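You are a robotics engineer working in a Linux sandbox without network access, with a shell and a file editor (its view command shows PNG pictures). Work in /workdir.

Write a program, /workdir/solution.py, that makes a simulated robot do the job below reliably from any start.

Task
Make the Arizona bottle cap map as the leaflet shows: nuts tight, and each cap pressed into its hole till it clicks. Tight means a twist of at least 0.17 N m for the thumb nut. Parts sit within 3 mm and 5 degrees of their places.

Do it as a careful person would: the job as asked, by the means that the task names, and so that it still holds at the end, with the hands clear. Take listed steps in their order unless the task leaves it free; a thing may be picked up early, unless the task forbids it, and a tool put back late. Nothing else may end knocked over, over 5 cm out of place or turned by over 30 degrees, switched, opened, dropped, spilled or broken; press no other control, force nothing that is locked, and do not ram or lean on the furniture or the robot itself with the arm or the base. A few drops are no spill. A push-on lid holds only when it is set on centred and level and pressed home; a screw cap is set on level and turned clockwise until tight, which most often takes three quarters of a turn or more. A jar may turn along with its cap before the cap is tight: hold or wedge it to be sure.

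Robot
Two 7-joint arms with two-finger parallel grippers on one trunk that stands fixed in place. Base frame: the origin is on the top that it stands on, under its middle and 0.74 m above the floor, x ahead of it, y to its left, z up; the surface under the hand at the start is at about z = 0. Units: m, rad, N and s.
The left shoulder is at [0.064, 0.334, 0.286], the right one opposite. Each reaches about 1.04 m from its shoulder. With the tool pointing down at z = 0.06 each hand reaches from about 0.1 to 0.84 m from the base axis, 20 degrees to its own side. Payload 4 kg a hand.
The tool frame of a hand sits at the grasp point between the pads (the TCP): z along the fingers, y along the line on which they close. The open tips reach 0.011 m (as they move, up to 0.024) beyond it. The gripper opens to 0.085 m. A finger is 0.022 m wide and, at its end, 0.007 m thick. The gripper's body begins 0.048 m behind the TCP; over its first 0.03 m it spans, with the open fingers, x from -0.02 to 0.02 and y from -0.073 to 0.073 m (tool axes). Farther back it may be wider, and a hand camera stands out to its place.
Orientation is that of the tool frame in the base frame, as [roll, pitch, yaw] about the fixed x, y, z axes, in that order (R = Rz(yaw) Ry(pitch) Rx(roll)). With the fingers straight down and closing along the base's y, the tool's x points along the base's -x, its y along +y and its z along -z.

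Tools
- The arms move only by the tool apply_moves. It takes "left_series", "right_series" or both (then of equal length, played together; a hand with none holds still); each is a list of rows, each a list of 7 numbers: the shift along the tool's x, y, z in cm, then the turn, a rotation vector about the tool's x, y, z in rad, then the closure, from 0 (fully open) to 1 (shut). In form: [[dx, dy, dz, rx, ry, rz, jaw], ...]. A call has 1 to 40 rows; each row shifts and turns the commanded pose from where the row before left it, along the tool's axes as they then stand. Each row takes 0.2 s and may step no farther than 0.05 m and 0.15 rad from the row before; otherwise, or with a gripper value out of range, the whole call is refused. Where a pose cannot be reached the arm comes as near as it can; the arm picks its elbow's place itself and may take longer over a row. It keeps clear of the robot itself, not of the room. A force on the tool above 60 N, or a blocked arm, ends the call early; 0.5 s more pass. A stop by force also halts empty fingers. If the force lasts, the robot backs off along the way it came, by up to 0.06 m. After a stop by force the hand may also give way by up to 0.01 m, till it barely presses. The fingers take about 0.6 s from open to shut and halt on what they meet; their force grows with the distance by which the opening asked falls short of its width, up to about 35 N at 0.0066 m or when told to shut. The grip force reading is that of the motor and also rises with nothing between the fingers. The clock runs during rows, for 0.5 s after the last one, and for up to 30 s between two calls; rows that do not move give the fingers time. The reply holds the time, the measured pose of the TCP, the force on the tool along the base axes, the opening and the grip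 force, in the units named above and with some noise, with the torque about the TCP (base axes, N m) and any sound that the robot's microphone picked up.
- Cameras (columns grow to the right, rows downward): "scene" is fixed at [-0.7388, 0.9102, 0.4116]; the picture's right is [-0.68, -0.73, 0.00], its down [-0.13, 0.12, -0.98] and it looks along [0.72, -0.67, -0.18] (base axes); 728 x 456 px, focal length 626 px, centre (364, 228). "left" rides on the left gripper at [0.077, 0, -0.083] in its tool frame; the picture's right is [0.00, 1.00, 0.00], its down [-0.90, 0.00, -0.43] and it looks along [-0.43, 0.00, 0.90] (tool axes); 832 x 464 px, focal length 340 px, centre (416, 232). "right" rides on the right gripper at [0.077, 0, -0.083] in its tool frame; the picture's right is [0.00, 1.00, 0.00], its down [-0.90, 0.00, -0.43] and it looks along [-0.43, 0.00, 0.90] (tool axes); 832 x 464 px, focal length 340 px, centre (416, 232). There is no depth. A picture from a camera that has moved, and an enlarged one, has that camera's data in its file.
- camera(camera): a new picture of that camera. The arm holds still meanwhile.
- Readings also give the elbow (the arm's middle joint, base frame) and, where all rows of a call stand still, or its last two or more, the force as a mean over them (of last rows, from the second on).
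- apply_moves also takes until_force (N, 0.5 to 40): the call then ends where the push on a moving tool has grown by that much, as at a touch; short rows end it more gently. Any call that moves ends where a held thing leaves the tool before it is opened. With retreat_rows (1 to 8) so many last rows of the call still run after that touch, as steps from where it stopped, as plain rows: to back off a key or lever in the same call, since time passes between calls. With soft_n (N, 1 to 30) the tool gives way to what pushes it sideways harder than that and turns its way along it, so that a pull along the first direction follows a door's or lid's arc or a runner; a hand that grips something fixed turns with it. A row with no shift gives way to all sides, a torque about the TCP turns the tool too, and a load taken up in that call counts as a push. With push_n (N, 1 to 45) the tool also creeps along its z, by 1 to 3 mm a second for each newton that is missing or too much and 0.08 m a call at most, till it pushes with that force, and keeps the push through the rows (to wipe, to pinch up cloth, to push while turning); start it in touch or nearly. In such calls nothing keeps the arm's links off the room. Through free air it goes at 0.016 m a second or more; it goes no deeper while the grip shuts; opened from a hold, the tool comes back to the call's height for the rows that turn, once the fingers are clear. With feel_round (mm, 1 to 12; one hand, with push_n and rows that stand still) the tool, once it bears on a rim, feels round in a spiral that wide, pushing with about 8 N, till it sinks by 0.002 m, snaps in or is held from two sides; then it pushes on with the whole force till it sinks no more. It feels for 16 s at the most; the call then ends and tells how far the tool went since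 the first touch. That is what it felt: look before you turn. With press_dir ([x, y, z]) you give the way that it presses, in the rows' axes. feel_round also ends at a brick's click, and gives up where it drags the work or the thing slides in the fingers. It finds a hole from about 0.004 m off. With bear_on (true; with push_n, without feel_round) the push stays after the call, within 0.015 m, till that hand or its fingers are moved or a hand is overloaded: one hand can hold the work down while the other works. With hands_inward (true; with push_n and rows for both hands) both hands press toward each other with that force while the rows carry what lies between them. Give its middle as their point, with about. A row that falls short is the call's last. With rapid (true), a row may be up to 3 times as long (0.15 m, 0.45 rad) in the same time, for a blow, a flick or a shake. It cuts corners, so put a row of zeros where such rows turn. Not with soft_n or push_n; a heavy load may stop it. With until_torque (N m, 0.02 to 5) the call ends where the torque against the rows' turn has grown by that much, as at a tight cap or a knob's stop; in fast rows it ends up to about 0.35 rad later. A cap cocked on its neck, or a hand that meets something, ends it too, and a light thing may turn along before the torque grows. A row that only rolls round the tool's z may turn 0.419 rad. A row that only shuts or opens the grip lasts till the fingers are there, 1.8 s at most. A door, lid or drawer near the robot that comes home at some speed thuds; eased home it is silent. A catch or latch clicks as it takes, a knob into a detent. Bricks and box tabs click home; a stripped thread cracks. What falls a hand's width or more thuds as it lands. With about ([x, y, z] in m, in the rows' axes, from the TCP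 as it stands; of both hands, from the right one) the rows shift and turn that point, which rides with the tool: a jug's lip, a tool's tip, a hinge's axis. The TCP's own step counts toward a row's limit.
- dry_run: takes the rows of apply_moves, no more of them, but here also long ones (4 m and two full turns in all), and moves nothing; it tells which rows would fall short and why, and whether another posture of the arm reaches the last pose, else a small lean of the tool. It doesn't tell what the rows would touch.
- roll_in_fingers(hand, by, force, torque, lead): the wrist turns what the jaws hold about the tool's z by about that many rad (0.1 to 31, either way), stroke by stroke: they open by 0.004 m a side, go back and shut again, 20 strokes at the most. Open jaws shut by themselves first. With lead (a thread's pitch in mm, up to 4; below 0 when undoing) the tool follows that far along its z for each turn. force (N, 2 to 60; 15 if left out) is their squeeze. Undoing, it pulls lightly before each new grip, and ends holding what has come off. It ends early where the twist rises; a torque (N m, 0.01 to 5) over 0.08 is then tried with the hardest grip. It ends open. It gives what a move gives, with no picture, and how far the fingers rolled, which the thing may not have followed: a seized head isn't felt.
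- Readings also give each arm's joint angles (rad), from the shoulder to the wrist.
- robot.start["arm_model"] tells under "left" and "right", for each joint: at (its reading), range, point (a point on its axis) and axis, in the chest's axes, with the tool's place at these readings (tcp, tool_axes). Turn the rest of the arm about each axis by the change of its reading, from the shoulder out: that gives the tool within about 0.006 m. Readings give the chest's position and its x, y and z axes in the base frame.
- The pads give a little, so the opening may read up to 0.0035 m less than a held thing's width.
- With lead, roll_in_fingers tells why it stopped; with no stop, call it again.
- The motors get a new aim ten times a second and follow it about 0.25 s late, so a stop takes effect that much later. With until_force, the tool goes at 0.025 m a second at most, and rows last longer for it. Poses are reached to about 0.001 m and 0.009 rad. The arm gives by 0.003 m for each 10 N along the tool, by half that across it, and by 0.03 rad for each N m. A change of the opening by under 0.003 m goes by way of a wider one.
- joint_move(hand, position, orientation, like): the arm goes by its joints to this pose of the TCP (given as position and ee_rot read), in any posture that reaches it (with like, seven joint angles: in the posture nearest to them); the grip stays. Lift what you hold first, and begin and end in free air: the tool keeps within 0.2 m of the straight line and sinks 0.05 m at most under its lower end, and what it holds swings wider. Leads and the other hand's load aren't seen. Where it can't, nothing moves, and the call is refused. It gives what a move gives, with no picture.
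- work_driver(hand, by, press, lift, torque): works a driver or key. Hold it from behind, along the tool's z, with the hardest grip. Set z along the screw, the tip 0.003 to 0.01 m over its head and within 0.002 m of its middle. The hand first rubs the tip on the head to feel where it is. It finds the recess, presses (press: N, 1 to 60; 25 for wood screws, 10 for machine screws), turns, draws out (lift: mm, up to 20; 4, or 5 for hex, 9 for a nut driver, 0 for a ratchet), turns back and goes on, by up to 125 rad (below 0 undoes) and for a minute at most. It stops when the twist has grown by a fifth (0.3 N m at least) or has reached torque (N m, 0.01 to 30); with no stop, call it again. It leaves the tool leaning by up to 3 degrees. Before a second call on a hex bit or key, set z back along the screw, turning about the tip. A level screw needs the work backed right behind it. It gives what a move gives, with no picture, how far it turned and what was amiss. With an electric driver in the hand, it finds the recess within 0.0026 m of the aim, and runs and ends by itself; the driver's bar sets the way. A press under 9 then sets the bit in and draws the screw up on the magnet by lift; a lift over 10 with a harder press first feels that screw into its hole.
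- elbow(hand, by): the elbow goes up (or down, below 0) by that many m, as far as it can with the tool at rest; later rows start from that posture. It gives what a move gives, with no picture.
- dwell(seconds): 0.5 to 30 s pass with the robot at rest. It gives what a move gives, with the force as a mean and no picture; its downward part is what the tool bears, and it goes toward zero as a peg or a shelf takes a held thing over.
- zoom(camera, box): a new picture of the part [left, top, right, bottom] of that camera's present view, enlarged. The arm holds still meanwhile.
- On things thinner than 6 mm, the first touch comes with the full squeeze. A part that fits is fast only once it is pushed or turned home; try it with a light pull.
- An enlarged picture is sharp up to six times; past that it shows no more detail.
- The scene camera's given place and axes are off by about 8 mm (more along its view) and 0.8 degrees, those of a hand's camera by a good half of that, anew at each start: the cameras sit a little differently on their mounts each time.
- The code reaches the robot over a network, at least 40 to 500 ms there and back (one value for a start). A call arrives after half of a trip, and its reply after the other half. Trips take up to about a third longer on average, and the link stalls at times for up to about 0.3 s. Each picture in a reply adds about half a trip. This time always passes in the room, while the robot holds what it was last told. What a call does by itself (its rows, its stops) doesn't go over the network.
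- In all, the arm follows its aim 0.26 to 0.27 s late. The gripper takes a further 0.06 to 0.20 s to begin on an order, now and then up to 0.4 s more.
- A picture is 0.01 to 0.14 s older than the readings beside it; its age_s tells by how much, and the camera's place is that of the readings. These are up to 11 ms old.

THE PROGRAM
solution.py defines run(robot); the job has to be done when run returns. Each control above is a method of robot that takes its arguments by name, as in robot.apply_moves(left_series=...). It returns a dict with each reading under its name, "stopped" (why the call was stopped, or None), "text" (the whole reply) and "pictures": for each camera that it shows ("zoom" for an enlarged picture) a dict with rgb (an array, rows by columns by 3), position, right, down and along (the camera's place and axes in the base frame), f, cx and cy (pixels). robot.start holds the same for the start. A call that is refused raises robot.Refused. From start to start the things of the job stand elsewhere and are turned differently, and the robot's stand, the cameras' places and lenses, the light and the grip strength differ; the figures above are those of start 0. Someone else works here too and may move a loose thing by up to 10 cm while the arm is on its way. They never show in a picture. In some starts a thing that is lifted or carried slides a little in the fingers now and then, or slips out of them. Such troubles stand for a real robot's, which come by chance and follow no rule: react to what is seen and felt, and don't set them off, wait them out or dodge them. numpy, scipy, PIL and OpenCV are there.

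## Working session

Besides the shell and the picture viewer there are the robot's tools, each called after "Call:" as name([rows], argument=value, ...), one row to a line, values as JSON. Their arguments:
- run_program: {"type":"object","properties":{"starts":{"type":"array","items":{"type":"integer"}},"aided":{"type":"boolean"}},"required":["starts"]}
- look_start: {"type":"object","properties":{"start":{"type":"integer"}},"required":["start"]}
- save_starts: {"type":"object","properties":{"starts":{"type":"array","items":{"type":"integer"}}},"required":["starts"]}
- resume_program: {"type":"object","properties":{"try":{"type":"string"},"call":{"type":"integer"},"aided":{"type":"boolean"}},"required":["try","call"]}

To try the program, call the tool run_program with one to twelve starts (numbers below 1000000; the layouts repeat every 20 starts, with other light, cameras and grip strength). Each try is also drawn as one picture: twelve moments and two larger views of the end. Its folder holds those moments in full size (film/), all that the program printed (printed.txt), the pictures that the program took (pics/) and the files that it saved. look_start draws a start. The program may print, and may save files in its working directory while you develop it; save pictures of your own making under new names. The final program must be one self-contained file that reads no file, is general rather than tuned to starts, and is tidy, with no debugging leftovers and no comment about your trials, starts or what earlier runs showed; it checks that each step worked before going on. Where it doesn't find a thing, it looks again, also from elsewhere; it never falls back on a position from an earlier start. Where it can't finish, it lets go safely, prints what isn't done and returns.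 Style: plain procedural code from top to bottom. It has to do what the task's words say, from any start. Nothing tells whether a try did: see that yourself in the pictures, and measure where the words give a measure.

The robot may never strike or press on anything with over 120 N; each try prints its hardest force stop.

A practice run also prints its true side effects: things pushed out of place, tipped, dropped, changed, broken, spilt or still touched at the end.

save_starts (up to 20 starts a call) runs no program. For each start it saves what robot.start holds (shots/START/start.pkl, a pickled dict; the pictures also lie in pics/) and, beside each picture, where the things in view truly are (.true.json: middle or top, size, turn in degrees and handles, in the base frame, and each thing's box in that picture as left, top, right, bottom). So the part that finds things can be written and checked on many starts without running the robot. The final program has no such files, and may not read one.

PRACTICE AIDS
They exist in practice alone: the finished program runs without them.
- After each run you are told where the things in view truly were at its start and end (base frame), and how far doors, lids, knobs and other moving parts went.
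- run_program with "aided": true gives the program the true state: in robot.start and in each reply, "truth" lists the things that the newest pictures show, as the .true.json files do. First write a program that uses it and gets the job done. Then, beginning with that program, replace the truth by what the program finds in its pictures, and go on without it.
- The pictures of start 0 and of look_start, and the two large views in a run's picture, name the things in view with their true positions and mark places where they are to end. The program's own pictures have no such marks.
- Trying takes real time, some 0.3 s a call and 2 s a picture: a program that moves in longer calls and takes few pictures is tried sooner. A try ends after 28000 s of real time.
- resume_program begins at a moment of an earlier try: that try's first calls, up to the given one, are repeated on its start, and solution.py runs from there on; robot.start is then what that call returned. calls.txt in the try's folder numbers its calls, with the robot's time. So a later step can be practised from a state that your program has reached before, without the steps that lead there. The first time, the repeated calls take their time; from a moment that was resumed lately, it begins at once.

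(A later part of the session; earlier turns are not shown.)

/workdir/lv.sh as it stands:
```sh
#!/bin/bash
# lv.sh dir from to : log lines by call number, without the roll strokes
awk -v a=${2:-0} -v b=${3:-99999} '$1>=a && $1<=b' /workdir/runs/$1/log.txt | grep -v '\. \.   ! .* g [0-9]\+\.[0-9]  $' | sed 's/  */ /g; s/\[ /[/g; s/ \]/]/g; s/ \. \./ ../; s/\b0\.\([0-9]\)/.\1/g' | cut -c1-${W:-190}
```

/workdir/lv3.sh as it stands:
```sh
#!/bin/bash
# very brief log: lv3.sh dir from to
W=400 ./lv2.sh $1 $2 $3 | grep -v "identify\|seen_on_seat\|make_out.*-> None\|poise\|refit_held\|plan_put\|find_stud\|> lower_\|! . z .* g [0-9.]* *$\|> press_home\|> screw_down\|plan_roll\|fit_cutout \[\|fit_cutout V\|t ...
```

```bash
cd /workdir; cat src/m_steps.py; cat dev3.py; cat dev2.py
```

```text
# ---------------------------------------------------------------- the steps of the leaflet

def mark_fitted(name, place):
    world["fitted"].append((name, place))
    world.update({"clicked": False, "lost at": []})
    set_map(world["map"])


def find_stud(hand, place):
    """Shift the map by where a close picture shows one of its studs, unless the held part hides it."""
    top, (tcp, tool) = placed(world["map"], STUDS[place], STUD_TOP), pose_of(hand)
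    if from_segment(tcp + tool @ world["held"]["centre"], present_view(hand)["at"], top) < 0.016:
        return
    centre, _, score = fit_outline([snap(hand, top - 0.005 * UP, 0.04)], lambda eye: bare_stud(eye, place), top, np.eye(3),
                                   np.array([0.003, 0.003, 1e-6, 1e-6, 1e-6, 1e-6]), (0.003, 0.0015, 0.0008, 0.0005))
    if score < 0.2:
        raise Trouble("a stud is not where it was")
    set_map(world["map"] + [*(centre - top)[:2], 0])


def follow_map(hand):
    """Correct the map's pose by the cutout's holes in the hand's picture."""
    pose, score = fit_board([snap(hand)], cutout_outline, world["map"], MAP_TOP)
    if score < 0.2:
        raise Trouble("the map is not where it was")
    set_map(pose)


def seen_on_seat(view, name, place):
    """The part as a close picture shows it about upright at its seat, or None. A nut may be high on its stud, a cap beside its hole."""
    seated = {"name": name, "kind": kind_of(name), "centre": seat_of(name, place), "axis": UP}
    if seated["kind"] == "cap":
        part = make_out(view, seated["centre"], DRAW_REACH, [name], dict(seated, centre=seated["centre"] + 0.001 * UP))
        return part if part and part["axis"][2] > 0.88 else None
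    fits = [fit_part([view], dict(seated, centre=seated["centre"] + height * UP)) for height in ((0, 0.0035, 0.007) if name == "nut" else (0,))]
    part = max(fits, key=lambda fit: fit["score"])
    return part if part["score"] > 0.23 and np.linalg.norm((part["centre"] - seated["centre"])[:2]) < 0.005 else None


def fell_on_seat(name, place):
    """A part that has gone astray, where it lies at its very seat, or None."""
    return seen_on_seat(close_up(seat_of(name, place), 0.075), name, place) if name in missing() else None


def fit_spacer(name, place):
    if not fell_on_seat(name, place):
        hand = fetch(name, seat_of(name, place))
        go_above(plan_put(seat_of(name, place)))
        find_stud(hand, place)
        lower_on_stud(seat_of(name, place), 0.2, 0.003)
        let_go(hand, 0.028, 0.05)
        if not seen_on_seat(snap(hand, seat_of(name, place)), name, place):
            world["lost at"].append(seat_of(name, place))
            raise Trouble("the spacer is not on its stud")
    mark_fitted(name, place)


def plan_cutout():
    """A hand, and two holes for its fingers, that serve both where the cutout lies and on the map."""
    centre, turn = world["cutout"]
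    clear = max(STUD_TOP, world["blocks"]["cutout"][2] + 0.003)
    plans = []
    for first, second in [pair[::order] for pair in HOLE_PAIRS for order in (1, -1)]:
        line = HOLES[second] - HOLES[first]
        apart, tool = np.linalg.norm(line), tool_axes(np.arctan2(line[1], line[0]) + np.pi / 2)
        opening = apart - 0.0094
        tcp = np.append(HOLES[first] + line / 2, tip_reach(opening))
        at = centre + turn @ tcp
        at[2] = max(at[2], support(at) + tcp[2]) + 0.004 + 0.04 * np.hypot(*turn[2, :2])
        extra = 25 * np.linalg.norm(tcp[:2] - CUTOUT_BALANCE) + 0.3 * (apart < 0.05) + world["random"].uniform(0, 0.2)
        for hand in HANDS:
            take = cheapest(hand, at[None], (turn @ tool)[None], opening, opening)
            put = cheapest(hand, placed(world["map"], tcp[None, :2], clear + tcp[2]),
                           (about_z(world["map"][2]) @ tool)[None], apart, apart)
            plans.append(dict(take, cost=take["cost"] + put["cost"] + extra, grip=(tcp, tool), put=put))
    best = min(plans, key=lambda plan: plan["cost"])
    if np.isinf(best["cost"]):
        raise Trouble("no hand can carry the cutout to the plaque")
    return best


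def take_cutout(plan):
    """Put the fingers through two holes, pinch the wood between them and lift the cutout."""
    hand, opening = plan["hand"], plan["opening"]
    go_above(plan)
    centre, turn, score = fit_cutout(snap(hand), *world["cutout"], (0.004, 0.002, 0.001))
    if score < 0.3:
        raise Trouble("the cutout is not where it was")
    tcp, tool = centre + turn @ plan["grip"][0], turn @ plan["grip"][1]
    settle(hand, tcp - 0.007 * tool[:, 2], tool)
    slide(hand, tcp + 0.0062 * tool[:, 2], tool, step=0.001, until_force=3)
    if (pose_of(hand)[0] - tcp) @ tool[:, 2] < 0.004:
        raise Trouble("the fingers do not go into the cutout's holes")
    set_jaws(hand, opening - 0.004)
    slide(hand, tcp + 0.011 * tool[:, 2], tool, step=0.001, until_force=3)
    set_jaws(hand, 0.0)
    if abs(reading(hand, "gripper_width") - (opening - 0.0075)) > 0.005:
        let_go(hand, opening)
        raise Trouble("the fingers do not hold the cutout")
    hold(hand, "cutout", centre, turn, [(x, y, 0, 0.016) for x in np.linspace(-0.085, 0.085, 7) for y in np.linspace(-0.104, 0.104, 8)])
    slide(hand, np.array([*tcp[:2], max(centre[2] + 0.045, 0.095) + plan["grip"][0][2]]), about_z(flat_pose(centre, turn)[2]) @ plan["grip"][1], step=0.008)
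    del world["blocks"]["cutout"]


def lower_cutout(pose, top, height):
    """Lower the held cutout level to a pose, and tell how far above it stopped."""
    held = world["held"]
    hand = held["hand"]
    for look in (True, False):
        tool = about_z(pose[2]) @ held["turn"].T
        tcp = np.append(pose[:2], top) - tool @ held["centre"]
        settle(hand, tcp + height * UP, tool)
        if look:
            centre, turn, score = fit_cutout(in_tool_frame(snap(hand)), held["centre"], held["turn"], (0.004, 0.002, 0.001))
            held.update({"centre": centre, "turn": turn} if score > 0.3 else {})
    slide(hand, tcp - 0.004 * UP, tool, step=0.001, until_force=6)
    return pose_of(hand)[0][2] - tcp[2]


def fit_cutout_on_studs(name, place):
    locate_cutout()
    locate_map()
    plan = plan_cutout()
    hand = plan["hand"]
    try:
        take_cutout(plan)
        travel(hand, plan["put"]["above"])
        if lower_cutout(world["map"], MAP_TOP, 0.025) > 0.003:
            lift(hand, HOVER - 0.015)
            travel(hand, plan["above"])
            pose = world["blocks"]["rest"][0]
            lower_cutout(pose, CUTOUT_TOP_ON_REST, 0.025)
            let_go(hand, plan["opening"] - 0.001)
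            set_cutout(np.append(pose[:2], CUTOUT_TOP_ON_REST), about_z(pose[2]))
            raise Trouble("the cutout does not go onto the studs")
    finally:
        if world["lost at"] and "cutout" not in world["blocks"]:
            set_cutout(np.append(world["lost at"].pop()[:2], STUD_TOP), world["cutout"][1])
    let_go(hand, plan["opening"] - 0.001, 0.09)
    centre, turn, score = fit_cutout(snap(hand), np.append(world["map"][:2], MAP_TOP), about_z(world["map"][2]), (0.004, 0.002, 0.001))
    set_cutout(centre, turn)
    if score < 0.3 or abs(centre[2] - MAP_TOP) > 0.003 or turn[2, 2] < 0.999:
        raise Trouble("the cutout does not lie flat on the spacers")
    mark_fitted(name, place)


def roll(hand, angle, step, sink, **options):
    """Roll the tool clockwise about its z, sinking as it does."""
    count = int(abs(angle) / step) + 1
    return play(hand, [[0, 0, sink / count, 0, 0, angle / count]] * count, **options)


def twist(hand, opening, angle, step, torque):
    """One stroke on the nut between the fingers: grip, roll, let go and roll back. Tells whether it met that torque."""
    _, start = pose_of(hand)
    set_jaws(hand, opening)
    if reading(hand, "gripper_width") < NUT_WIDTH - 0.0018:
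        raise Trouble("the nut is not between the fingers")
    stopped = roll(hand, angle, step, angle * THREAD_PITCH / (2 * np.pi), until_torque=torque)["stopped"]
    set_jaws(hand, NUT_WIDTH + 0.009)
    tcp, tool = pose_of(hand)
    rolled = angle / 2 + wrap(Rotation.from_matrix(start.T @ tool).as_rotvec()[2] - angle / 2)
    roll(hand, -rolled, 0.41, tcp[2] - NUT_GRIP_HEIGHT)
    return "torque" in (stopped or "")


def screw_down(hand, stroke):
    """Run the nut down its stud with a moderate grip, then tighten it slowly with the hardest, to well past what is asked."""
    set_jaws(hand, 0.0)
    moderate = NUT_WIDTH - 0.0066 * min(1, RUNNING_SQUEEZE / max(reading(hand, "grasp_force"), 1))
    for count in range(int(75 / stroke)):
        seated = twist(hand, moderate, stroke, 0.3, 0.11) or count * stroke > 45
        if seated and twist(hand, 0.0, 0.8, 0.025, TIGHT):
            if not twist(hand, 0.0, 0.8, 0.025, TIGHT + 0.1):
                twist(hand, 0.0, 0.8, 0.025, TIGHT + 0.1)
            return
    raise Trouble("the nut does not get tight")


def fit_nut(name, place):
    on_stud = fell_on_seat(name, place)
    hands = HANDS if on_stud else [fetch(name, seat_of(name, place))]
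    plan = plan_above(seat_of(name, place) - 0.002 * UP, 2 * SIZE[name][0], SEAT_HOVER[name], hands)
    hand, (above, stroke) = plan["hand"], plan_roll(plan)
    go_above(dict(plan, above=above))
    follow_map(hand)
    if on_stud:
        tcp, tool = np.append(seat_of(name, place)[:2], NUT_GRIP_HEIGHT), tool_axes(side_of(pose_of(hand)[1]))
        settle(hand, tcp + 0.025 * UP, tool)
        slide(hand, tcp, tool, step=0.003, until_force=4)
    else:
        find_stud(hand, place)
        lower_on_stud(seat_of(name, place), 0.1, 0.0078)
    world["held"] = None
    world["lost at"].append(seat_of(name, place))
    screw_down(hand, stroke)
    let_go(hand, 0.036, 0.05)
    follow_map(hand)
    top = seat_of(name, place) + SIZE[name][1] / 2 * UP
    if abs(touch(hand, top, 3) - top[2]) > 0.0015:
        raise Trouble("the nut is not screwed down")
    lift(hand, 0.05)
    mark_fitted(name, place)


def look_at_cap(name, place):
    """The cap that lies at a hole, and the way from the middle of its rim to that of the hole."""
    looked_from = [joints_of(hand) for hand in HANDS]
    hand = hand_above(seat_of(name, place) + SIZE["cap"][1] / 2 * UP)
    if world["asked opening"][hand] < CAP_RELEASE:
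        set_jaws(hand, CAP_RELEASE)
    if np.abs(joints_of(hand) - looked_from[HANDS.index(hand)]).max() > 0.05:
        follow_map(hand)
    cap = seen_on_seat(snap(hand, seat_of(name, place), 0.075), name, place)
    if not cap:
        raise Trouble("the cap does not lie at its hole")
    return cap, (seat_of(name, place) - cap["centre"] + SIZE["cap"][1] / 2 * cap["axis"]) * [1, 1, 0]


def press_home(name, place):
    """Press a cap into its hole till it clicks. One that lies off or aslant is first drawn there by its rear, which holds it level."""
    top = seat_of(name, place) + SIZE["cap"][1] / 2 * UP
    for tries in range(5):
        cap, way = look_at_cap(name, place)
        if cap["axis"][2] < 0.99 or np.linalg.norm(way) > (0.0012 if tries else 0.0022):
            drag(cap, -0.007 * unit(way), way)
            cap, way = look_at_cap(name, place)
        if cap["axis"][2] > 0.99 and np.linalg.norm(way) < 0.0028:
            hand = hand_above(top)
            height = touch(hand, top, 30 if tries else 18)
            lift(hand, 0.04)
            if world["clicked"] or tries and -0.0025 < height - top[2] < -0.0004:
                return
    world["loose"].append(cap)
    raise Trouble("the cap does not go home in its hole")


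def fit_cap(name, place):
    if not fell_on_seat(name, place):
        hand = fetch(name, seat_of(name, place))
        go_above(plan_put(seat_of(name, place)))
        follow_map(hand)
        lower_to_hole(seat_of(name, place))
        world["clicked"] = False
        let_go(hand, CAP_RELEASE, 0.035)
    world["lost at"].append(seat_of(name, place))
    press_home(name, place)
    mark_fitted(name, place)



# ======== fault injection (dev only)
DEV.update(cap=1750,p=.5,R=np.random.default_rng(0),armed=False,spare=set(),label='')
_travel,_let_go,_attempt,_survey=travel,let_go,attempt,survey
def travel(hand,goal):
    h=world['held'];R=DEV['R']
    if h and h['hand']==hand and DEV['armed'] and h['name'] not in DEV['spare']:
        DEV['armed']=False
        if R.random()<DEV['p']:
            at,tool=pose_of(hand);to=forward(hand,goal)[2][0];to[2]=max(to[2],at[2]);f=R.uniform(.05,1.)
            n=int(np.linalg.norm(to-at)*f/.035)+1;d=100*tool.T@(to-at)*f/n;c=float(np.clip(1-world['asked opening'][hand]/FULL_OPEN,0,1))
            o=float(np.clip(1-(reading(hand,'gripper_width')+.007)/FULL_OPEN,0,1))
            log('INJECT drop',h['name'],at+(to-at)*f)
            if h['name']=='cutout': DEV['spare'].add('cutout')
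            call('apply_moves',**{hand+'_series':[[*d,0,0,0,o if i>=n-2 else c] for i in range(n)]+[[0]*6+[o]]*2+[[0]*6+[c]]*3})
    return _travel(hand,goal)
def let_go(hand,opening,height=HOVER):
    R=DEV['R']
    if opening==CAP_RELEASE and world['held'] and DEV['p'] and R.random()<.25:
        d=R.uniform(.003,.016)*heading(R.uniform(0,6.28));log('INJECT offset',d);lift(hand,.003);slide(hand,pose_of(hand)[0]+d,until_force=3)
    return _let_go(hand,opening,height)
_hold=hold
def hold(hand,name,*a):
    DEV['armed']=name=='cutout' or DEV.setdefault('drops',Counter())[DEV['label']]<2
    DEV.setdefault('drops',Counter())[DEV['label']]+=1
    return _hold(hand,name,*a)
def survey():
    _survey()
    seed=int(abs(world['robot'].start['left_position'][0])*1e4)+SEED;DEV['R']=np.random.default_rng(seed);DEV['armed']=False;DEV['spare']=set()
    DEV['mode']=MODE(seed);log('MODE',DEV['mode'])
    if DEV['mode']=='caps':
        STEPS[:]=[s for s in STEPS if s[0]!='nut'];DEV['spare']={'spacer','cutout'}
    elif DEV['mode']=='real': DEV.update(p=0,cap=1900)
    else: DEV['p']=.65
def attempt(label,step,*a,**k):
    DEV['label']=label
    if not a or DEV['mode']=='real': return _attempt(label,step,*a,**k)
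    try: return _attempt(label,step,*a,**dict(k,tries=5))
    except Trouble as t:
        log('GIVEUP',label,t)
        if a[0]=='cutout': raise
        STEPS.remove(a);back_off(seat_of(*a))
SEED=1
MODES={-3.334: 'real', -3.137: 'real', -1.742: 'real', -4.664: 'real', -3.061: 'caps', -4.568: 'caps', -2.163: 'caps', -4.211: 'caps', -3.157: 'all', -3.562: 'all', -3.801: 'all', -3.301: 'caps'}
MODE=lambda s:MODES[min(MODES,key=lambda k:abs(k-world['robot'].start['left_position'][0]-10*world['robot'].start['right_position'][1]))]

# ======== dev logging (not part of the final program)
import pickle,builtins,functools,time,traceback,copy
np.set_printoptions(precision=4,suppress=True,linewidth=200)
LOG=open('log.txt','w');DEV={'n':0,'depth':0,'meta':{}}
def log(*a): builtins.print('%4d %6.1f '%(DEV['n'],world['reply']['clock'])+'. '*DEV['depth']+' '.join(map(str,a)),file=LOG,flush=True)
def print(*a,**k):
    if not k: log('PRINT',*a)
    builtins.print(*a,**k)
def brief(x):
    if isinstance(x,dict):
        if 'rgb' in x: return 'V%d'%x['picture'].get('n',0)
        if 'above' in x: return 'plan(%s %.2f lean %.0f side %.0f tcp %s%s)'%(x['hand'],x['cost'],np.degrees(np.arcsin(x['tool'][2,0])),np.degrees(np.arctan2(x['tool'][1,0],x['tool'][0,0])),x['tcp'],' INDIRECT'*(not x.get('direct',True))+(' '+x['grip']['way'] if isinstance(x.get('grip'),dict) else ''))
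        if 'kind' in x: return '%s(%s%s %.2f)'%(x.get('name',x['kind']),x['centre'],'' if x['axis'][2]>.9999 else x['axis'].round(2),x.get('score',0))
        if 'turn' in x: return 'held(%s %s ax %s)'%(x['name'],x['centre'],x['turn'][:,2].round(3))
        return '{}'
    if isinstance(x,np.ndarray): return str(x) if x.size<8 else ('z'+str(x[:,2].round(3)) if x.shape==(3,3) else 'A%d'%len(x))
    if isinstance(x,(list,tuple)): return '['+','.join(map(brief,x))+']' if len(x)<6 else 'L%d'%len(x)
    if isinstance(x,(float,np.floating)): return '%.4f'%x
    return '' if callable(x) else str(x)
def traced(name,enter=False,after=None):
    f=globals()[name]
    def w(*a,**k):
        if enter: log('>',name,*map(brief,a))
        DEV['depth']+=enter
        try: r=f(*a,**k)
        finally: DEV['depth']-=enter
        if not enter or r is not None or after: log('<' if enter else '=',name,*([] if enter else map(brief,a)),'->',brief(r),after() if after else '')
        return r
    globals()[name]=w
for _n in 'survey calibrate inspect locate_map locate_cutout fit_spacer fit_cutout_on_studs fit_nut fit_cap set_down back_off screw_down take_cutout overview lower_on_stud lower_to_hole press_home drag draw_clear'.split(): traced(_n,True)
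traced('refit_held',False,lambda:brief(world['held']))
traced('fit_mount',False,lambda:world['mount'])
traced('find_room',False,lambda:(world['leaflet'],world['side wall'],world['back wall']))
traced('find_stud',False,lambda:world['map'])
traced('list_caps',False,lambda:Counter(p['name'] for p in world['loose']))
for _n in 'identify make_out look_at_cap best_grip plan_set_down plan_roll plan_cutout pick poise lower_cutout touch seen_on_seat plan_put fit_board fit_cutout'.split(): traced(_n)
class Counting:
    def __init__(s,r): s.r=r; s.start=r.start; s.Refused=r.Refused
    def __getattr__(s,name):
        def w(**k):
            if world.get('reply',{}).get('clock',0)>DEV.get('cap',1900): raise RuntimeError('dev time cap')
            DEV['n']+=1; r=getattr(s.r,name)(**k)
            for p in r.get('pictures',{}).values():
                p['n']=DEV['n']; h=k.get('camera')
                if h:
                    st={a:b for a,b in world.items() if a not in('robot','random','reply')}; st['reply']={a:b for a,b in world['reply'].items() if a not in('pictures','truth')}
                    META.write(pickle.dumps((DEV['n'],h,{a:b for a,b in p.items() if a!='rgb'},st,r.get('truth')))); META.flush()
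            if name in('apply_moves','joint_move','roll_in_fingers'):
                h=k.get('hand') or('left' if 'left_series' in k else 'right'); rows=k.get(h+'_series',[0,0]); heard=[l for l in r['text'].split('\n') if 'heard' in l]
                CALLS.write('%d %.1f %s %s %d p %s F %s M %s w %.4f g %.1f j %s %s %s\n'%(DEV['n'],r['clock'],name[0],h[0],len(rows),r[h+'_position'],r[h+'_contact_force'],r[h+'_moment'],r[h+'_gripper_width'],r[h+'_grasp_force'],np.round(r[h+'_joint angles'],2).tolist(),r['stopped'] or '',heard or ''));CALLS.flush()
                if heard or (r['stopped'] and 'as much as was asked' not in r['stopped']) or 'until_torque' in k or (len(rows)==1 and r[h+'_grasp_force']>3 and r[h+'_gripper_width']>.005 and not np.any(rows[0][:6])):
                    log('  !',h[0],'z',r[h+'_position'][2],'F',r[h+'_contact_force'],'Mz',r[h+'_moment'][2],'w',r[h+'_gripper_width'],'g',r[h+'_grasp_force'],(r['stopped'] or '')[:110],heard or '')
            return r
        return w
META=open('meta.pk','wb');CALLS=open('moves.txt','w');_run=run
def run(robot):
    t0=time.time()
    try: _run(Counting(robot))
    except Exception: log('CRASH',traceback.format_exc()); builtins.print(traceback.format_exc()[-600:])
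    log('END real %.0f cpu %.0f'%(time.time()-t0,time.process_time()))
```

```bash
cd /workdir; cat src/i_boards.py; ls runs | tail -14; for s in 4 8 12; do echo "== $s"; ./lv3.sh runs/039_start$s 60 2000 | cut -c1-900; done
```

```text
# ---------------------------------------------------------------- the tray, the plaque and the cutout

def joined(outlines):
    return tuple(np.vstack(pieces) for pieces in zip(*outlines))


def raised(outline, z):
    """Points and tangents in space of a flat outline."""
    points, normals = outline
    return np.column_stack([points, np.full(len(points), z)]), np.column_stack([turned(normals, np.pi / 2), np.zeros(len(points))])


def about_z(yaw):
    return Rotation.from_rotvec(yaw * UP).as_matrix()


def flat_pose(centre, turn):
    return np.array([*centre[:2], np.arctan2(turn[1, 0], turn[0, 0])])


def bare_stud(eye, place):
    """The outline of what shows of a stud, with its top as the origin."""
    covered = MAP_TOP if CUTOUT in world["fitted"] else PLAQUE_TOP + SIZE["spacer"][1] * (("spacer", place) in world["fitted"])
    return round_outline(eye, ((3, 1000 * (covered - STUD_TOP)), (3, -0.9), (2.1, 0)), 32)


def studs_outline(eye):
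    tops = np.column_stack([STUDS, np.zeros(3)])
    outlines = [bare_stud(eye - top, place) for place, top in enumerate(tops)]
    return joined([(points + top, tangents) for (points, tangents), top in zip(outlines, tops)])


def plaque_outline(_):
    return raised(polygon(PLAQUE_CORNERS - MAP_ON_PLAQUE, 0.005), 0)


def cutout_outline(_):
    rims = [raised(circle(hole, radius, 24), z) for place, hole in enumerate(HOLES)
            for radius, z in HOLE_RIMS if (HOLE_COLOURS[place], place) not in world["fitted"] or z == 0]
    return joined([raised(polygon(OUTLINE, 0.005), 0), *rims])


def fit_board(views, outline, pose, z, reaches=(0.006, 0.003, 0.0015, 0.0008)):
    """The pose (x, y, yaw) of a level board whose top is at z, and the score of the fit."""
    centre, turn, score = fit_outline(views, outline, np.append(pose[:2], z), about_z(pose[2]),
                                      np.array([0.01, 0.01, 1e-6, 1e-6, 1e-6, 0.1]), reaches)
    return flat_pose(centre, turn), score


def seat_of(name, place):
    """Where the centre of a fitted part belongs."""
    kind = kind_of(name)
    return placed(world["map"], (HOLES if kind == "cap" else STUDS)[place], SEAT_HEIGHT[kind])


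def set_map(pose):
    """Put the plaque, with all that is fitted to it, at a pose."""
    world["map"] = pose
    world["blocks"]["plaque"] = (np.append(placed(pose, -MAP_ON_PLAQUE), pose[2]), PLAQUE_CORNERS, PLAQUE_TOP)
    world["posts"]["map"] = [(stud, 0.003, STUD_TOP) for stud in placed(pose, STUDS)]
    for name, place in world["fitted"]:
        if name == "cutout":
            world["blocks"]["cutout"] = (pose, OUTLINE, MAP_TOP)
        else:
            seat, (radius, height) = seat_of(name, place), SIZE[kind_of(name)]
            world["posts"]["map"].append((seat, radius, seat[2] + height / 2))


def set_cutout(centre, turn):
    """Put the loose cutout, which may lie aslant, at a pose."""
    world["cutout"] = (centre, turn)
    world["blocks"]["cutout"] = (flat_pose(centre, turn), OUTLINE, centre[2] + (OUTLINE @ turn[2, :2]).max())


def search_cutout(views, z):
    outline = joined([polygon(OUTLINE, 0.003), *(circle(hole, HOLE_RIMS[1][0], 16) for hole in HOLES)])
    return search_outline(views, outline, z - 0.002, *AREA, np.radians(np.arange(-180, 180, 2)))


def search_map(views):
    """The rough pose of the map: by the cutout once that is on, else by the plaque and its lettering."""
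    if CUTOUT in world["fitted"]:
        return search_cutout(views, MAP_TOP)[0]
    pose, _ = search_outline(views, polygon(PLAQUE_CORNERS, 0.003), PLAQUE_TOP, *AREA, np.radians(np.arange(-180, 0, 1.5)))
    letters = level_grid(*LETTERING, 0.002, 0)[..., :2]
    contrasts = []
    for sign in (1, -1):
        points = placed(pose, sign * letters, PLAQUE_TOP)
        seen = [np.log(sample(view, points) + 15)[..., 1].std() for view in views if in_sight(view, points).all()]
        contrasts.append(np.median(seen) if seen else 0.15)
    pose[2] += np.pi * np.argmax(contrasts)
    return np.append(placed(pose, MAP_ON_PLAQUE), pose[2])


def measure_map():
    """Fit the map's pose from close by, best by studs that lie bare, and tell whether the fit is sound."""
    pose = world["map"]
    view = snap(look_at(np.append(pose[:2], PLAQUE_TOP), 0.27))
    if CUTOUT in world["fitted"]:
        pose, score = fit_board([view], cutout_outline, pose, MAP_TOP)
    else:
        pose, score = fit_board([view], plaque_outline, pose, PLAQUE_TOP)
        studs = placed(pose, STUDS, STUD_TOP - 0.01)
        if from_block(studs, *world["blocks"]["cutout"]).min() > 0.02:
            views = [close_up(stud, 0.05) for stud in studs]
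            pose, score = fit_board(views, studs_outline, pose, STUD_TOP, (0.003, 0.0015, 0.0008, 0.0005))
    if score > 0.25:
        set_map(pose)
    return score > 0.25


def locate_map():
    if not measure_map():
        set_map(search_map(overview()))
        if not measure_map():
            raise Trouble("the plaque cannot be made out")


def fit_cutout(view, centre, turn, reaches=(0.008, 0.004, 0.002, 0.001)):
    return fit_outline([view], cutout_outline, centre, turn, np.array([0.01, 0.01, 0.01, 0.1, 0.1, 0.1]), reaches)


def locate_cutout():
    """Find the loose cutout where it was last seen, or else anywhere."""
    for _ in range(3):
        centre, turn = world["cutout"]
        view = snap(look_at(centre, 0.3))
        fits = [fit_cutout(view, centre, turn)]
        if fits[0][2] < 0.35:
            for z in (0.008, 0.025, 0.04, 0.055):
                pose, _ = search_cutout([view], z)
                fits.append(fit_cutout(view, np.append(pose[:2], z), about_z(pose[2]), (0.012, 0.008, 0.004, 0.002, 0.001)))
        centre, turn, score = max(fits, key=lambda fit: fit[2])
        if score > 0.35:
            return set_cutout(centre, turn)
        views = overview()
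        pose, _, z = max(((*search_cutout(views, z), z) for z in (0.008, 0.025, 0.044)), key=lambda found: found[1])
        set_cutout(np.append(pose[:2], z), about_z(pose[2]))
    raise Missing("the cutout is nowhere to be seen")


038_start7
038_start9
039_start0
039_start1
039_start12
039_start14
039_start16
039_start17
039_start18
039_start2
039_start3
039_start4
039_start5
039_start8
== 4

== 8

== 12
awk: fatal: cannot open file `/workdir/runs/runs/039_start4/log.txt' for reading: No such file or directory
awk: fatal: cannot open file `/workdir/runs/runs/039_start8/log.txt' for reading: No such file or directory
awk: fatal: cannot open file `/workdir/runs/runs/039_start12/log.txt' for reading: No such file or directory
```

```bash
cd /workdir; cat lv2.sh; for s in 4 8 12; do echo "== $s"; ./lv3.sh 039_start$s 60 2000 | cut -c1-1100; done
```

```text
#!/bin/bash
# brief log: lv2.sh dir from to
./lv.sh $1 $2 $3 | grep -v "fit_board\|> inspect\|> locate_map\|> back_off\|> overview\|< overview\|< inspect\|identify.*-> None" | sed -E 's/^ ?([0-9]+) [0-9.]+ [. ]*/\1 /; s/identify (V[0-9]+) .* -> /id \1 /; s/best_grip [a-z]+ \[[^]]*\] [0-9.]+ -> /grip /; s/= pick .* -> /pick /; s/Mz [-.0-9]+ //; s/stopped.*left the tool.*/LEFT/; s/= //; s/tcp //' | cut -c1-${W:-130}
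== 4
82 > fit_spacer spacer 2|82 grip right .30 lean 0 side)
103 > fit_spacer spacer 0|103 grip right inf lean 0 side)|103 CLEAR|103 drag [-.004 -.002 0.] [-.021 -.012 0.]|127 see spacer([.240 -.367 .008][-0. 1. 0.] .48)|127 grip left 1.46 lean -30 side)|199 PRINT spacer 1: the spacer does not go onto its stud|201 down left 3.31 lean 45)
213 > fit_spacer spacer 0|213 grip right .43 lean 0 side)|218 see spacer([.290 .090 .026] .52)|218 grip right .23 lean 0 side)
243 > fit_cutout_on_studs cutout 0|243 > locate_cutout|252 plan_cutout -> left 1.79 lean 0)|252 > take_cutout left 1.79 lean 0)|274 lower_cutout [.217 .097 -1.574] .038 .025 -> -.000
277 > fit_cap red 4|277 grip left .05 lean 0 side)|289 INJECT drop red [.361 -.033 .098]
293 > fit_cap red 4|301 see red([.376 .029 .003]DOWN .52)|301 grip left .02 lean 0 side)|321 see red([.273 .031 .039] .69)|324 touch 18 -> .041
325 > fit_cap red 7|325 grip left .09 lean 0 side)|333 INJECT drop red [.333 -.150 .098]
337 > fit_cap red 7|340 see red([.351 -.181 .013] .46)|340 grip left .09 lean 0 side)|366 see red([.226 .032 .039] .68)|371 touch 18 -> .041
372 > fit_cap yellow 1|372 grip left .06 lean 0 side)|399 see yellow([.314 .058 .039] .65)|407 touch 18 -> .041
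408 > fit_cap yellow 3|408 grip left .13 lean 0 side)|421 INJECT drop yellow [.369 -.093 .099]
425 > fit_cap yellow 3|430 see yellow([.356 -.102 .019][.16 .62 -.77] .31)|430 grip right .54 lean 0 side)|455 see yellow([.273 .084 .039] .62)|458 touch 18 -> .041
459 > fit_cap white 6|459 grip right .14 lean 0 side)|483 see white([.226 .085 .039] .68)|488 touch 18 -> .041
489 > fit_cap yellow 0|489 grip right 4.19 lean -40 I side)|500 down right 4.67 lean 41)|506 see yellow([.410 -.001 .003] .51)|506 grip right 1.99 lean 23 skirt)|520 pick False|520 grip right 1.97 lean 23 skirt)|524 see yellow([.409 -.005 .003] .39)|524 grip right 2.06 lean 23 skirt)|533 INJECT drop yellow [.326 .097 .094]
537 > fit_cap yellow 0|542 see yellow([.454 .053 .003] .46)|542 grip right 2.01 lean 23 skirt)|553 pick False|553 grip right 2.04 lean 23 skirt)|586 see yellow([.315 .112 .039] .66)|590 touch 18 -> .041
591 > fit_cap red 2|591 grip right 1.97 lean 23 skirt)|601 INJECT drop red [.305 .012 .102]
604 > fit_cap red 2|608 see red([.312 -.024 .023] .63)|608 grip left 2.09 lean -23 skirt)|627 pick False|627 grip left 1.87 lean -23 skirt)|638 pick False|638 grip right 2.37 lean 23 skirt)|670 INJECT offset [-.003 -.013 0.]|679 see red([.269 .127 .039] .64)|679 drag [-.002 -.006 -0.] [.004 .010 0.]|688 see red([.273 .138 .039] .58)|692 touch 18 -> .041
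693 > fit_cap red 5|693 grip left 11.22 lean -15 I side)|713 down left 11.45 lean 56)|713 INJECT drop red [.409 .063 .086]
717 > fit_cap red 5|723 see red([.369 .035 .003]DOWN .52)|723 grip left 11.36 lean -15 I side)|735 down left 11.47 lean 56)|735 INJECT drop red [.389 .050 .086]
739 > fit_cap red 5|743 see red([.383 .050 .003] .66)|743 grip left 2.10 lean -23 skirt)|755 pick False|755 grip left 2.19 lean -23 skirt)|763 pick False|763 grip left 2.27 lean 23 skirt)|798 see red([.225 .137 .039] .59)|803 touch 18 -> .041
804 > fit_cap blue 12|804 grip right .21 lean 0 side)|819 INJECT drop blue [.283 -.043 .098]
823 > fit_cap blue 12|829 see blue([.324 -.051 .010][-.02 .56 .83] .47)|829 grip right .23 lean 0 side)|843 INJECT drop blue [.275 -.114 .099]
847 > fit_cap blue 12|855 see blue([.318 -.169 .013] .55)|855 grip right .24 lean 0 side)|878 INJECT offset [.015 .000 0.]|883 see blue([.144 .030 .041] .49)|883 drag [.007 .000 -0.] [-.013 -.000 0.]|895 see blue([.143 .030 .039] .58)|896 see blue([.143 .030 .039] .58)|896 drag [.007 .000 -0.] [-.011 -.000 0.]|905 see blue([.140 .029 .039] .59)|906 see blue([.140 .029 .039] .57)|906 drag [.007 -.000 -0.] [-.009 .000 0.]|921 see blue([.135 .029 .040][-.15 .03 .99] .43)|928 see blue([.135 .029 .040][-.16 .03 .99] .45)|928 drag [.007 .000 -0.] [-.005 -.000 0.]|945 see blue([.130 .028 .039] .56)|952 touch 30 -> .035
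953 > fit_cap blue 10|953 grip right .14 lean 0 side)|976 see blue([.181 .031 .039] .60)|984 touch 18 -> .038
985 > fit_cap blue 9|985 grip right .35 lean 0 side)|997 INJECT drop blue [.288 -.121 .098]
1001 > fit_cap blue 9|1005 see blue([.294 -.118 .013] .52)|1005 grip right 1.92 lean -23 skirt)|1015 INJECT drop blue [.240 -.025 .100]
1019 > fit_cap blue 9|1023 see blue([.262 -.067 .013] .44)|1023 grip right 1.85 lean -23 skirt)|1040 CRASH Traceback (most recent call last):|1040 END real 2001 cpu 194|
== 8
65 INJECT drop spacer [.294 -.059 .097]
74 > fit_spacer spacer 1|77 see spacer([.259 -.078 .016] .62)|77 grip left .24 lean 0 side)|90 pick False|90 grip left .25 lean 0 side)|97 see spacer([.246 -.242 .016] .50)|97 grip left .27 lean 0 side)
118 > fit_spacer spacer 2|118 grip right .42 lean 0 side)
136 > fit_spacer spacer 0|136 grip left .44 lean 0 side)|147 INJECT drop spacer [.347 .036 .101]
155 > fit_spacer spacer 0|159 see spacer([.325 .006 .026] .51)|159 grip left .22 lean 0 side)|170 INJECT drop spacer [.396 .100 .107]
178 > fit_spacer spacer 0|181 see spacer([.371 .064 .026] .60)|181 grip left .22 lean 0 side)
207 > fit_cutout_on_studs cutout 0|207 > locate_cutout|216 plan_cutout -> left 1.33 lean -0)|216 > take_cutout left 1.33 lean -0)|225 INJECT drop cutout [.338 .180 .125]
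228 > fit_cutout_on_studs cutout 0|228 > locate_cutout|232 plan_cutout -> right .72 lean 0)|232 > take_cutout right .72 lean 0)|249 lower_cutout [.338 .103 -1.556] .038 .025 -> .011|271 lower_cutout [.297 .384 -2.024] .044 .025 -> .013|273 PRINT cutout 1: the cutout does not go onto the studs
278 > fit_cutout_on_studs cutout 0|278 > locate_cutout|287 plan_cutout -> right 1.31 lean 0)|287 > take_cutout right 1.31 lean 0)|304 lower_cutout [.337 .1 -1.570] .038 .025 -> -.000
307 > fit_nut nut 1|307 grip left .38 lean 0 side)|395 touch 3 -> .052
396 > fit_nut nut 2|396 grip left 2.37 lean 0 side)|406 INJECT drop nut [.214 -.007 .106]
409 > fit_nut nut 2|413 see nut([.199 -.040 .009] .57)|413 grip left .32 lean 0 side)|423 INJECT drop nut [.236 .064 .109]
426 > fit_nut nut 2|428 see nut([.223 .025 .045] .73)|428 grip left .18 lean 0 side)|509 touch 3 -> .052
510 > fit_nut nut 0|510 grip left 3.50 lean 22 I side)|525 down left 2.75 lean 51)|531 grip left .06 lean 0 side)|617 touch 3 -> .052
618 > fit_cap red 7|618 grip left .06 lean 0 side)|628 INJECT drop red [.358 -.127 .097]
632 > fit_cap red 7|638 see red([.344 -.140 .021][-.54 .07 .84] .46)|638 grip left .02 lean 0 side)|650 INJECT drop red [.357 .018 .098]
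654 > fit_cap red 7|657 see red([.382 -.018 .024] .54)|657 grip left 1.31 lean 0 side)|666 pick False|666 grip left 2.22 lean 23 skirt)|677 pick False|677 grip left 2.22 lean -23 skirt)
696 > fit_cap red 7|697 see red([.345 .034 .039] .66)|702 see red([.345 .034 .039] .65)|705 touch 18 -> .041
706 > fit_cap red 4|706 grip left .04 lean 0 side)|715 INJECT drop red [.353 -.066 .099]
719 > fit_cap red 4|722 see red([.342 -.101 .013] .46)|722 grip left .07 lean 0 side)|750 see red([.393 .034 .039] .49)|753 touch 18 -> .041
754 > fit_cap yellow 1|754 grip left .04 lean 0 side)|762 INJECT drop yellow [.431 -.048 .099]
766 > fit_cap yellow 1|775 see yellow([.435 -.091 .021][.32 -.46 .83] .41)|775 grip left .04 lean 0 side)|785 INJECT drop yellow [.430 -.166 .099]
789 > fit_cap yellow 1|792 see yellow([.409 -.172 .013] .63)|792 grip right .54 lean 0 side)|812 see yellow([.433 .061 .04] .63)|817 touch 18 -> .041
818 > fit_cap yellow 3|818 grip right .10 lean 0 side)|829 INJECT drop yellow [.400 .041 .099]
833 > fit_cap yellow 3|838 see yellow([.387 -.057 .013] .59)|838 grip right 1.95 lean -23 skirt)|845 ! r z .039 F [-.1, .1, 1.5] w .026 g 5.8 stopped in row 1 (right hand): the force on the tool passed its l
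852 > fit_cap yellow 3|857 see yellow([.446 -.132 .019][-.5 -.31 -.81] .37)|857 grip right 1.94 lean -23 skirt)|867 pick False|867 grip right 2.08 lean -23 skirt)|879 pick False|879 grip right .99 lean 0 side)|883 see yellow([.383 -.063 .013] .50)|883 grip right 1.98 lean -23 skirt)|894 pick False|894 grip left 2.18 lean -23 skirt)|900 CRASH Traceback (most recent call last):|900 END real 2169 cpu 154|
== 12
80 > fit_spacer spacer 2|80 grip right 1.06 lean 0 side)
105 > fit_spacer spacer 0|105 grip left .93 lean -15 side)
141 > fit_cutout_on_studs cutout 0|141 > locate_cutout|149 plan_cutout -> right 1.05 lean -0)|149 > take_cutout right 1.05 lean -0)|177 lower_cutout [.319 .001 -1.67] .038 .025 -> -.000
180 > fit_cap red 4|180 grip right .04 lean 0 side)|207 see red([.368 -.070 .039] .53)|211 touch 18 -> .041
212 > fit_cap red 7|212 grip left .31 lean 0 side)|236 see red([.321 -.065 .039] .63)|239 touch 18 -> .041
240 > fit_cap yellow 1|240 grip left .13 lean 0 side)|263 see yellow([.412 -.047 .039] .62)|268 touch 18 -> .041
269 > fit_cap yellow 3|269 grip right .28 lean 0 side)|298 see yellow([.374 -.017 .039] .66)|306 touch 18 -> .041
307 > fit_cap white 6|307 grip left .23 lean 0 side)|331 see white([.327 -.013 .039] .61)|334 touch 18 -> .041
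335 > fit_cap yellow 0|335 grip right .42 lean 0 side)|358 see yellow([.418 .004 .039] .62)|366 touch 18 -> .041
367 > fit_cap red 2|367 grip right .35 lean 0 side)|387 INJECT offset [-.003 -.005 0.]|394 see red([.378 .031 .039][.05 .17 .98] .37)|394 drag [-.003 -.006 -0.] [.002 .004 0.]|404 see red([.380 .036 .039] .54)|415 touch 18 -> .042
416 > fit_cap red 5|416 grip right .36 lean 0 side)|436 see red([.333 .041 .04] .47)|439 touch 18 -> .041
440 > fit_cap blue 10|440 grip right .13 lean 0 side)|470 see blue([.278 -.061 .039] .55)|473 touch 18 -> .041
474 > fit_cap blue 12|474 grip right .21 lean 0 side)|500 see blue([.228 -.057 .039] .55)|506 touch 18 -> .037|509 see blue([.227 -.058 .039] .57)|509 drag [-.005 -.004 -0.] [.000 .000 0.]|520 see blue([.228 -.057 .039] .53)|528 touch 30 -> .037
529 > fit_cap blue 9|529 grip right .16 lean 0 side)|557 see blue([.282 -.006 .039] .60)|560 touch 18 -> .041
561 > fit_cap blue 11|561 grip left .26 lean 0 side)|572 INJECT drop blue [.252 .008 .099]
576 > fit_cap blue 11|599 see blue([.260 -.049 .041] .64)|599 grip left 1.94 lean -23 skirt)|619 INJECT offset [.001 .002 0.]|628 see blue([.246 .034 .039] .60)|633 touch 18 -> .039|636 see blue([.247 .034 .039] .63)|640 touch 30 -> .039
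641 > fit_cap blue 8|641 grip left .07 lean 0 side)
655 > fit_cap blue 8|661 see blue([.356 -.247 .021][-.52 -.24 .82] .48)|661 grip left .13 lean 0 side)|676 pick False|676 grip left .11 lean 0 side)|688 pick False|688 grip left .20 lean 0 side)|698 INJECT drop blue [.323 -.080 .100]
701 > fit_cap blue 8|785 see blue([.343 -.146 .01][-.08 -.59 -.8] .35)|785 grip left 4.63 lean -30 I side)|929 see blue([.343 -.147 .008][-.03 -.55 -.83] .34)|929 grip left 4.95 lean -30 I side)|944 down left 4.99 lean 56)|951 see blue([.156 -.188 .003] .67)|951 grip left 2.02 lean 23 skirt)|977 see blue([.289 .044 .039] .56)|983 touch 18 -> .038|985 PRINT The map is finished.|985 END real 2039 cpu 287|
```

```bash
cd /workdir; grep -E "^ ?(83[3-9]|84[0-9]|85[0-2]) " runs/039_start8/log.txt | cut -c1-230; grep -E "^(83[8-9]|84[0-9]) " runs/039_start8/moves.txt | cut -c1-260; grep -i "force" runs/039_start8/printed.txt | head; echo; grep -E "^ ?(1[89][0-9]|20[0-1]) " runs/039_start4/log.txt | cut -c1-200 | head -30
```

```text
 833 1611.5 . = fit_board [V833]  [ 0.3372  0.1011 -1.5739] 0.0380 -> [[ 0.3368  0.101  -1.5727],0.6248] 
 833 1611.5 > fit_cap yellow 3
 834 1611.5 . = identify [V834] [0.3926 0.0875 0.039 ] 0.0240 [yellow] yellow([0.3926 0.0875 0.04  ] 0.00) -> None 
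 834 1611.5 . = make_out V834 [0.3926 0.0875 0.039 ] 0.0240 [yellow] yellow([0.3926 0.0875 0.04  ] 0.00) -> None 
 834 1611.5 . = seen_on_seat V834 yellow 3 -> None 
 834 1611.5 . > inspect [[0.4014 0.0411 0.044 ]] 0.0450
 835 1611.5 . . = identify [V835] [0.4014 0.0411 0.044 ] 0.0450 [yellow] None -> None 
 835 1611.5 . . = make_out V835 [0.4014 0.0411 0.044 ] 0.0450 [yellow] -> None 
 837 1617.4 . > inspect A8 0.0150
 838 1617.4 . . = identify [V838] [ 0.388  -0.054   0.0133] 0.0150 [yellow] None -> yellow([ 0.3878 -0.0576  0.0131] 0.59) 
 838 1617.4 . . = make_out V838 [ 0.388  -0.054   0.0133] 0.0150 [yellow] -> yellow([ 0.3878 -0.0576  0.0131] 0.59) 
 838 1617.4 . > inspect A11 0.0450
 838 1617.4 . = best_grip yellow [0.3926 0.0875 0.039 ] 0.0000 -> plan(right 1.95 lean -23 side 0 tcp [ 0.4098 -0.1725  0.037 ] skirt) 
 841 1627.8 . = identify [V841] [ 0.4096 -0.1725  0.0131] 0.0060 [yellow] yellow([ 0.4096 -0.1725  0.0131] 0.63) -> yellow([ 0.4089 -0.1724  0.0131] 0.48) 
 845 1633.8 .   ! r z 0.0392 F [-0.1, 0.1, 1.5] Mz 0.01 w 0.026 g 5.8 stopped in row 1 (right hand): the force on the tool passed its limit at 60 N (the readings are from after the 
 848 1643.2 . = pick yellow([ 0.4089 -0.1724  0.0131] 0.48) plan(right 1.95 lean -23 side 0 tcp [ 0.4092 -0.1724  0.037 ] skirt) -> True 
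 848 1643.2 . = plan_put [0.3926 0.0875 0.039 ] -> plan(right 0.05 lean -23 side 45 tcp [0.3927 0.0875 0.0657]) 
 849 1644.8 PRINT yellow 4: the yellow slipped out of the right hand
 849 1644.8 > back_off [0.3926 0.0875 0.039 ]
 849 1644.8 > locate_map
 850 1644.8 .   ! r z 0.1323 F [-0.7, 0.1, 1.6] Mz 0.01 w 0.0237 g 0.1 stopped (right hand): the held thing left the tool; the commanded pose is now the measured one 
 852 1648.2 . = fit_board [V852]  [ 0.3368  0.101  -1.5727] 0.0380 -> [[ 0.3371  0.1011 -1.5733],0.5950] 
 852 1648.2 > fit_cap yellow 3
839 1622.4 a r 1 p [0.4271, -0.0038, 0.2315] F [0.1, -0.6, -0.8] M [0.02, 0.02, -0.02] w 0.0426 g 0.1 j [0.73, 0.49, 0.01, 1.45, -0.0, 1.19, -1.77]  
840 1627.8 j r 2 p [0.4098, -0.1729, 0.0969] F [-0.3, 0.2, -0.1] M [0.02, 0.01, 0.0] w 0.0426 g 0.1 j [0.3, 0.72, -0.02, 1.64, -0.13, 1.18, -0.25]  
842 1630.3 a r 2 p [0.4095, -0.1727, 0.0596] F [0.3, 0.3, 0.1] M [0.03, -0.02, 0.01] w 0.0426 g 0.1 j [0.31, 0.79, -0.02, 1.66, -0.12, 1.1, -0.24]  
843 1632.7 a r 8 p [0.4088, -0.1717, 0.0359] F [-0.4, 0.3, 0.6] M [-0.02, 0.01, 0.01] w 0.0426 g 0.1 j [0.3, 0.83, -0.02, 1.67, -0.13, 1.03, -0.24]  
844 1633.8 a r 1 p [0.4092, -0.1725, 0.0371] F [-0.5, -0.2, 0.6] M [0.0, 0.01, 0.03] w 0.0426 g 0.0 j [0.3, 0.82, -0.02, 1.67, -0.13, 1.04, -0.23]  
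845 1635.0 a r 1 p [0.4094, -0.1725, 0.0392] F [-0.1, 0.1, 1.5] M [0.02, 0.0, 0.01] w 0.0260 g 5.8 j [0.3, 0.82, -0.02, 1.67, -0.13, 1.04, -0.23] stopped in row 1 (right hand): the force on the tool passed its limit at 60 N (the readings are from after the sto
846 1640.1 a r 20 p [0.409, -0.1722, 0.0428] F [0.6, -0.6, -0.7] M [0.02, 0.0, 0.0] w 0.0255 g 10.2 j [0.31, 0.81, -0.02, 1.67, -0.13, 1.05, -0.23]  
847 1641.9 a r 5 p [0.409, -0.1722, 0.0551] F [-0.1, 0.8, -0.4] M [0.0, 0.01, 0.01] w 0.0255 g 10.6 j [0.31, 0.79, -0.02, 1.67, -0.13, 1.08, -0.24]  
848 1643.2 a r 3 p [0.409, -0.172, 0.1028] F [-0.3, -1.2, 0.1] M [-0.01, 0.01, 0.02] w 0.0255 g 9.8 j [0.31, 0.7, -0.02, 1.64, -0.12, 1.19, -0.25]  
849 1644.8 j r 2 p [0.4142, -0.1105, 0.1322] F [-0.7, 0.9, 0.3] M [-0.05, 0.01, 0.03] w 0.0238 g 3.7 j [0.46, 0.72, -0.02, 1.47, -0.1, 1.34, -0.22]  

 199  400.9 PRINT spacer 1: the spacer does not go onto its stud
 199  400.9 > back_off [0.3199 0.1538 0.026 ]
 200  402.2 . > set_down [0.3199 0.1538 0.026 ]
 201  402.2 . . = refit_held -> None held(spacer [0.0047 0.0002 0.0215] ax [ 0.866  0.003 -0.5  ])
 201  402.2 . . = plan_set_down [0.3199 0.1538 0.026 ] -> plan(left 3.31 lean 45 side 105 tcp [0.2946 0.0771 0.0455]) 
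```

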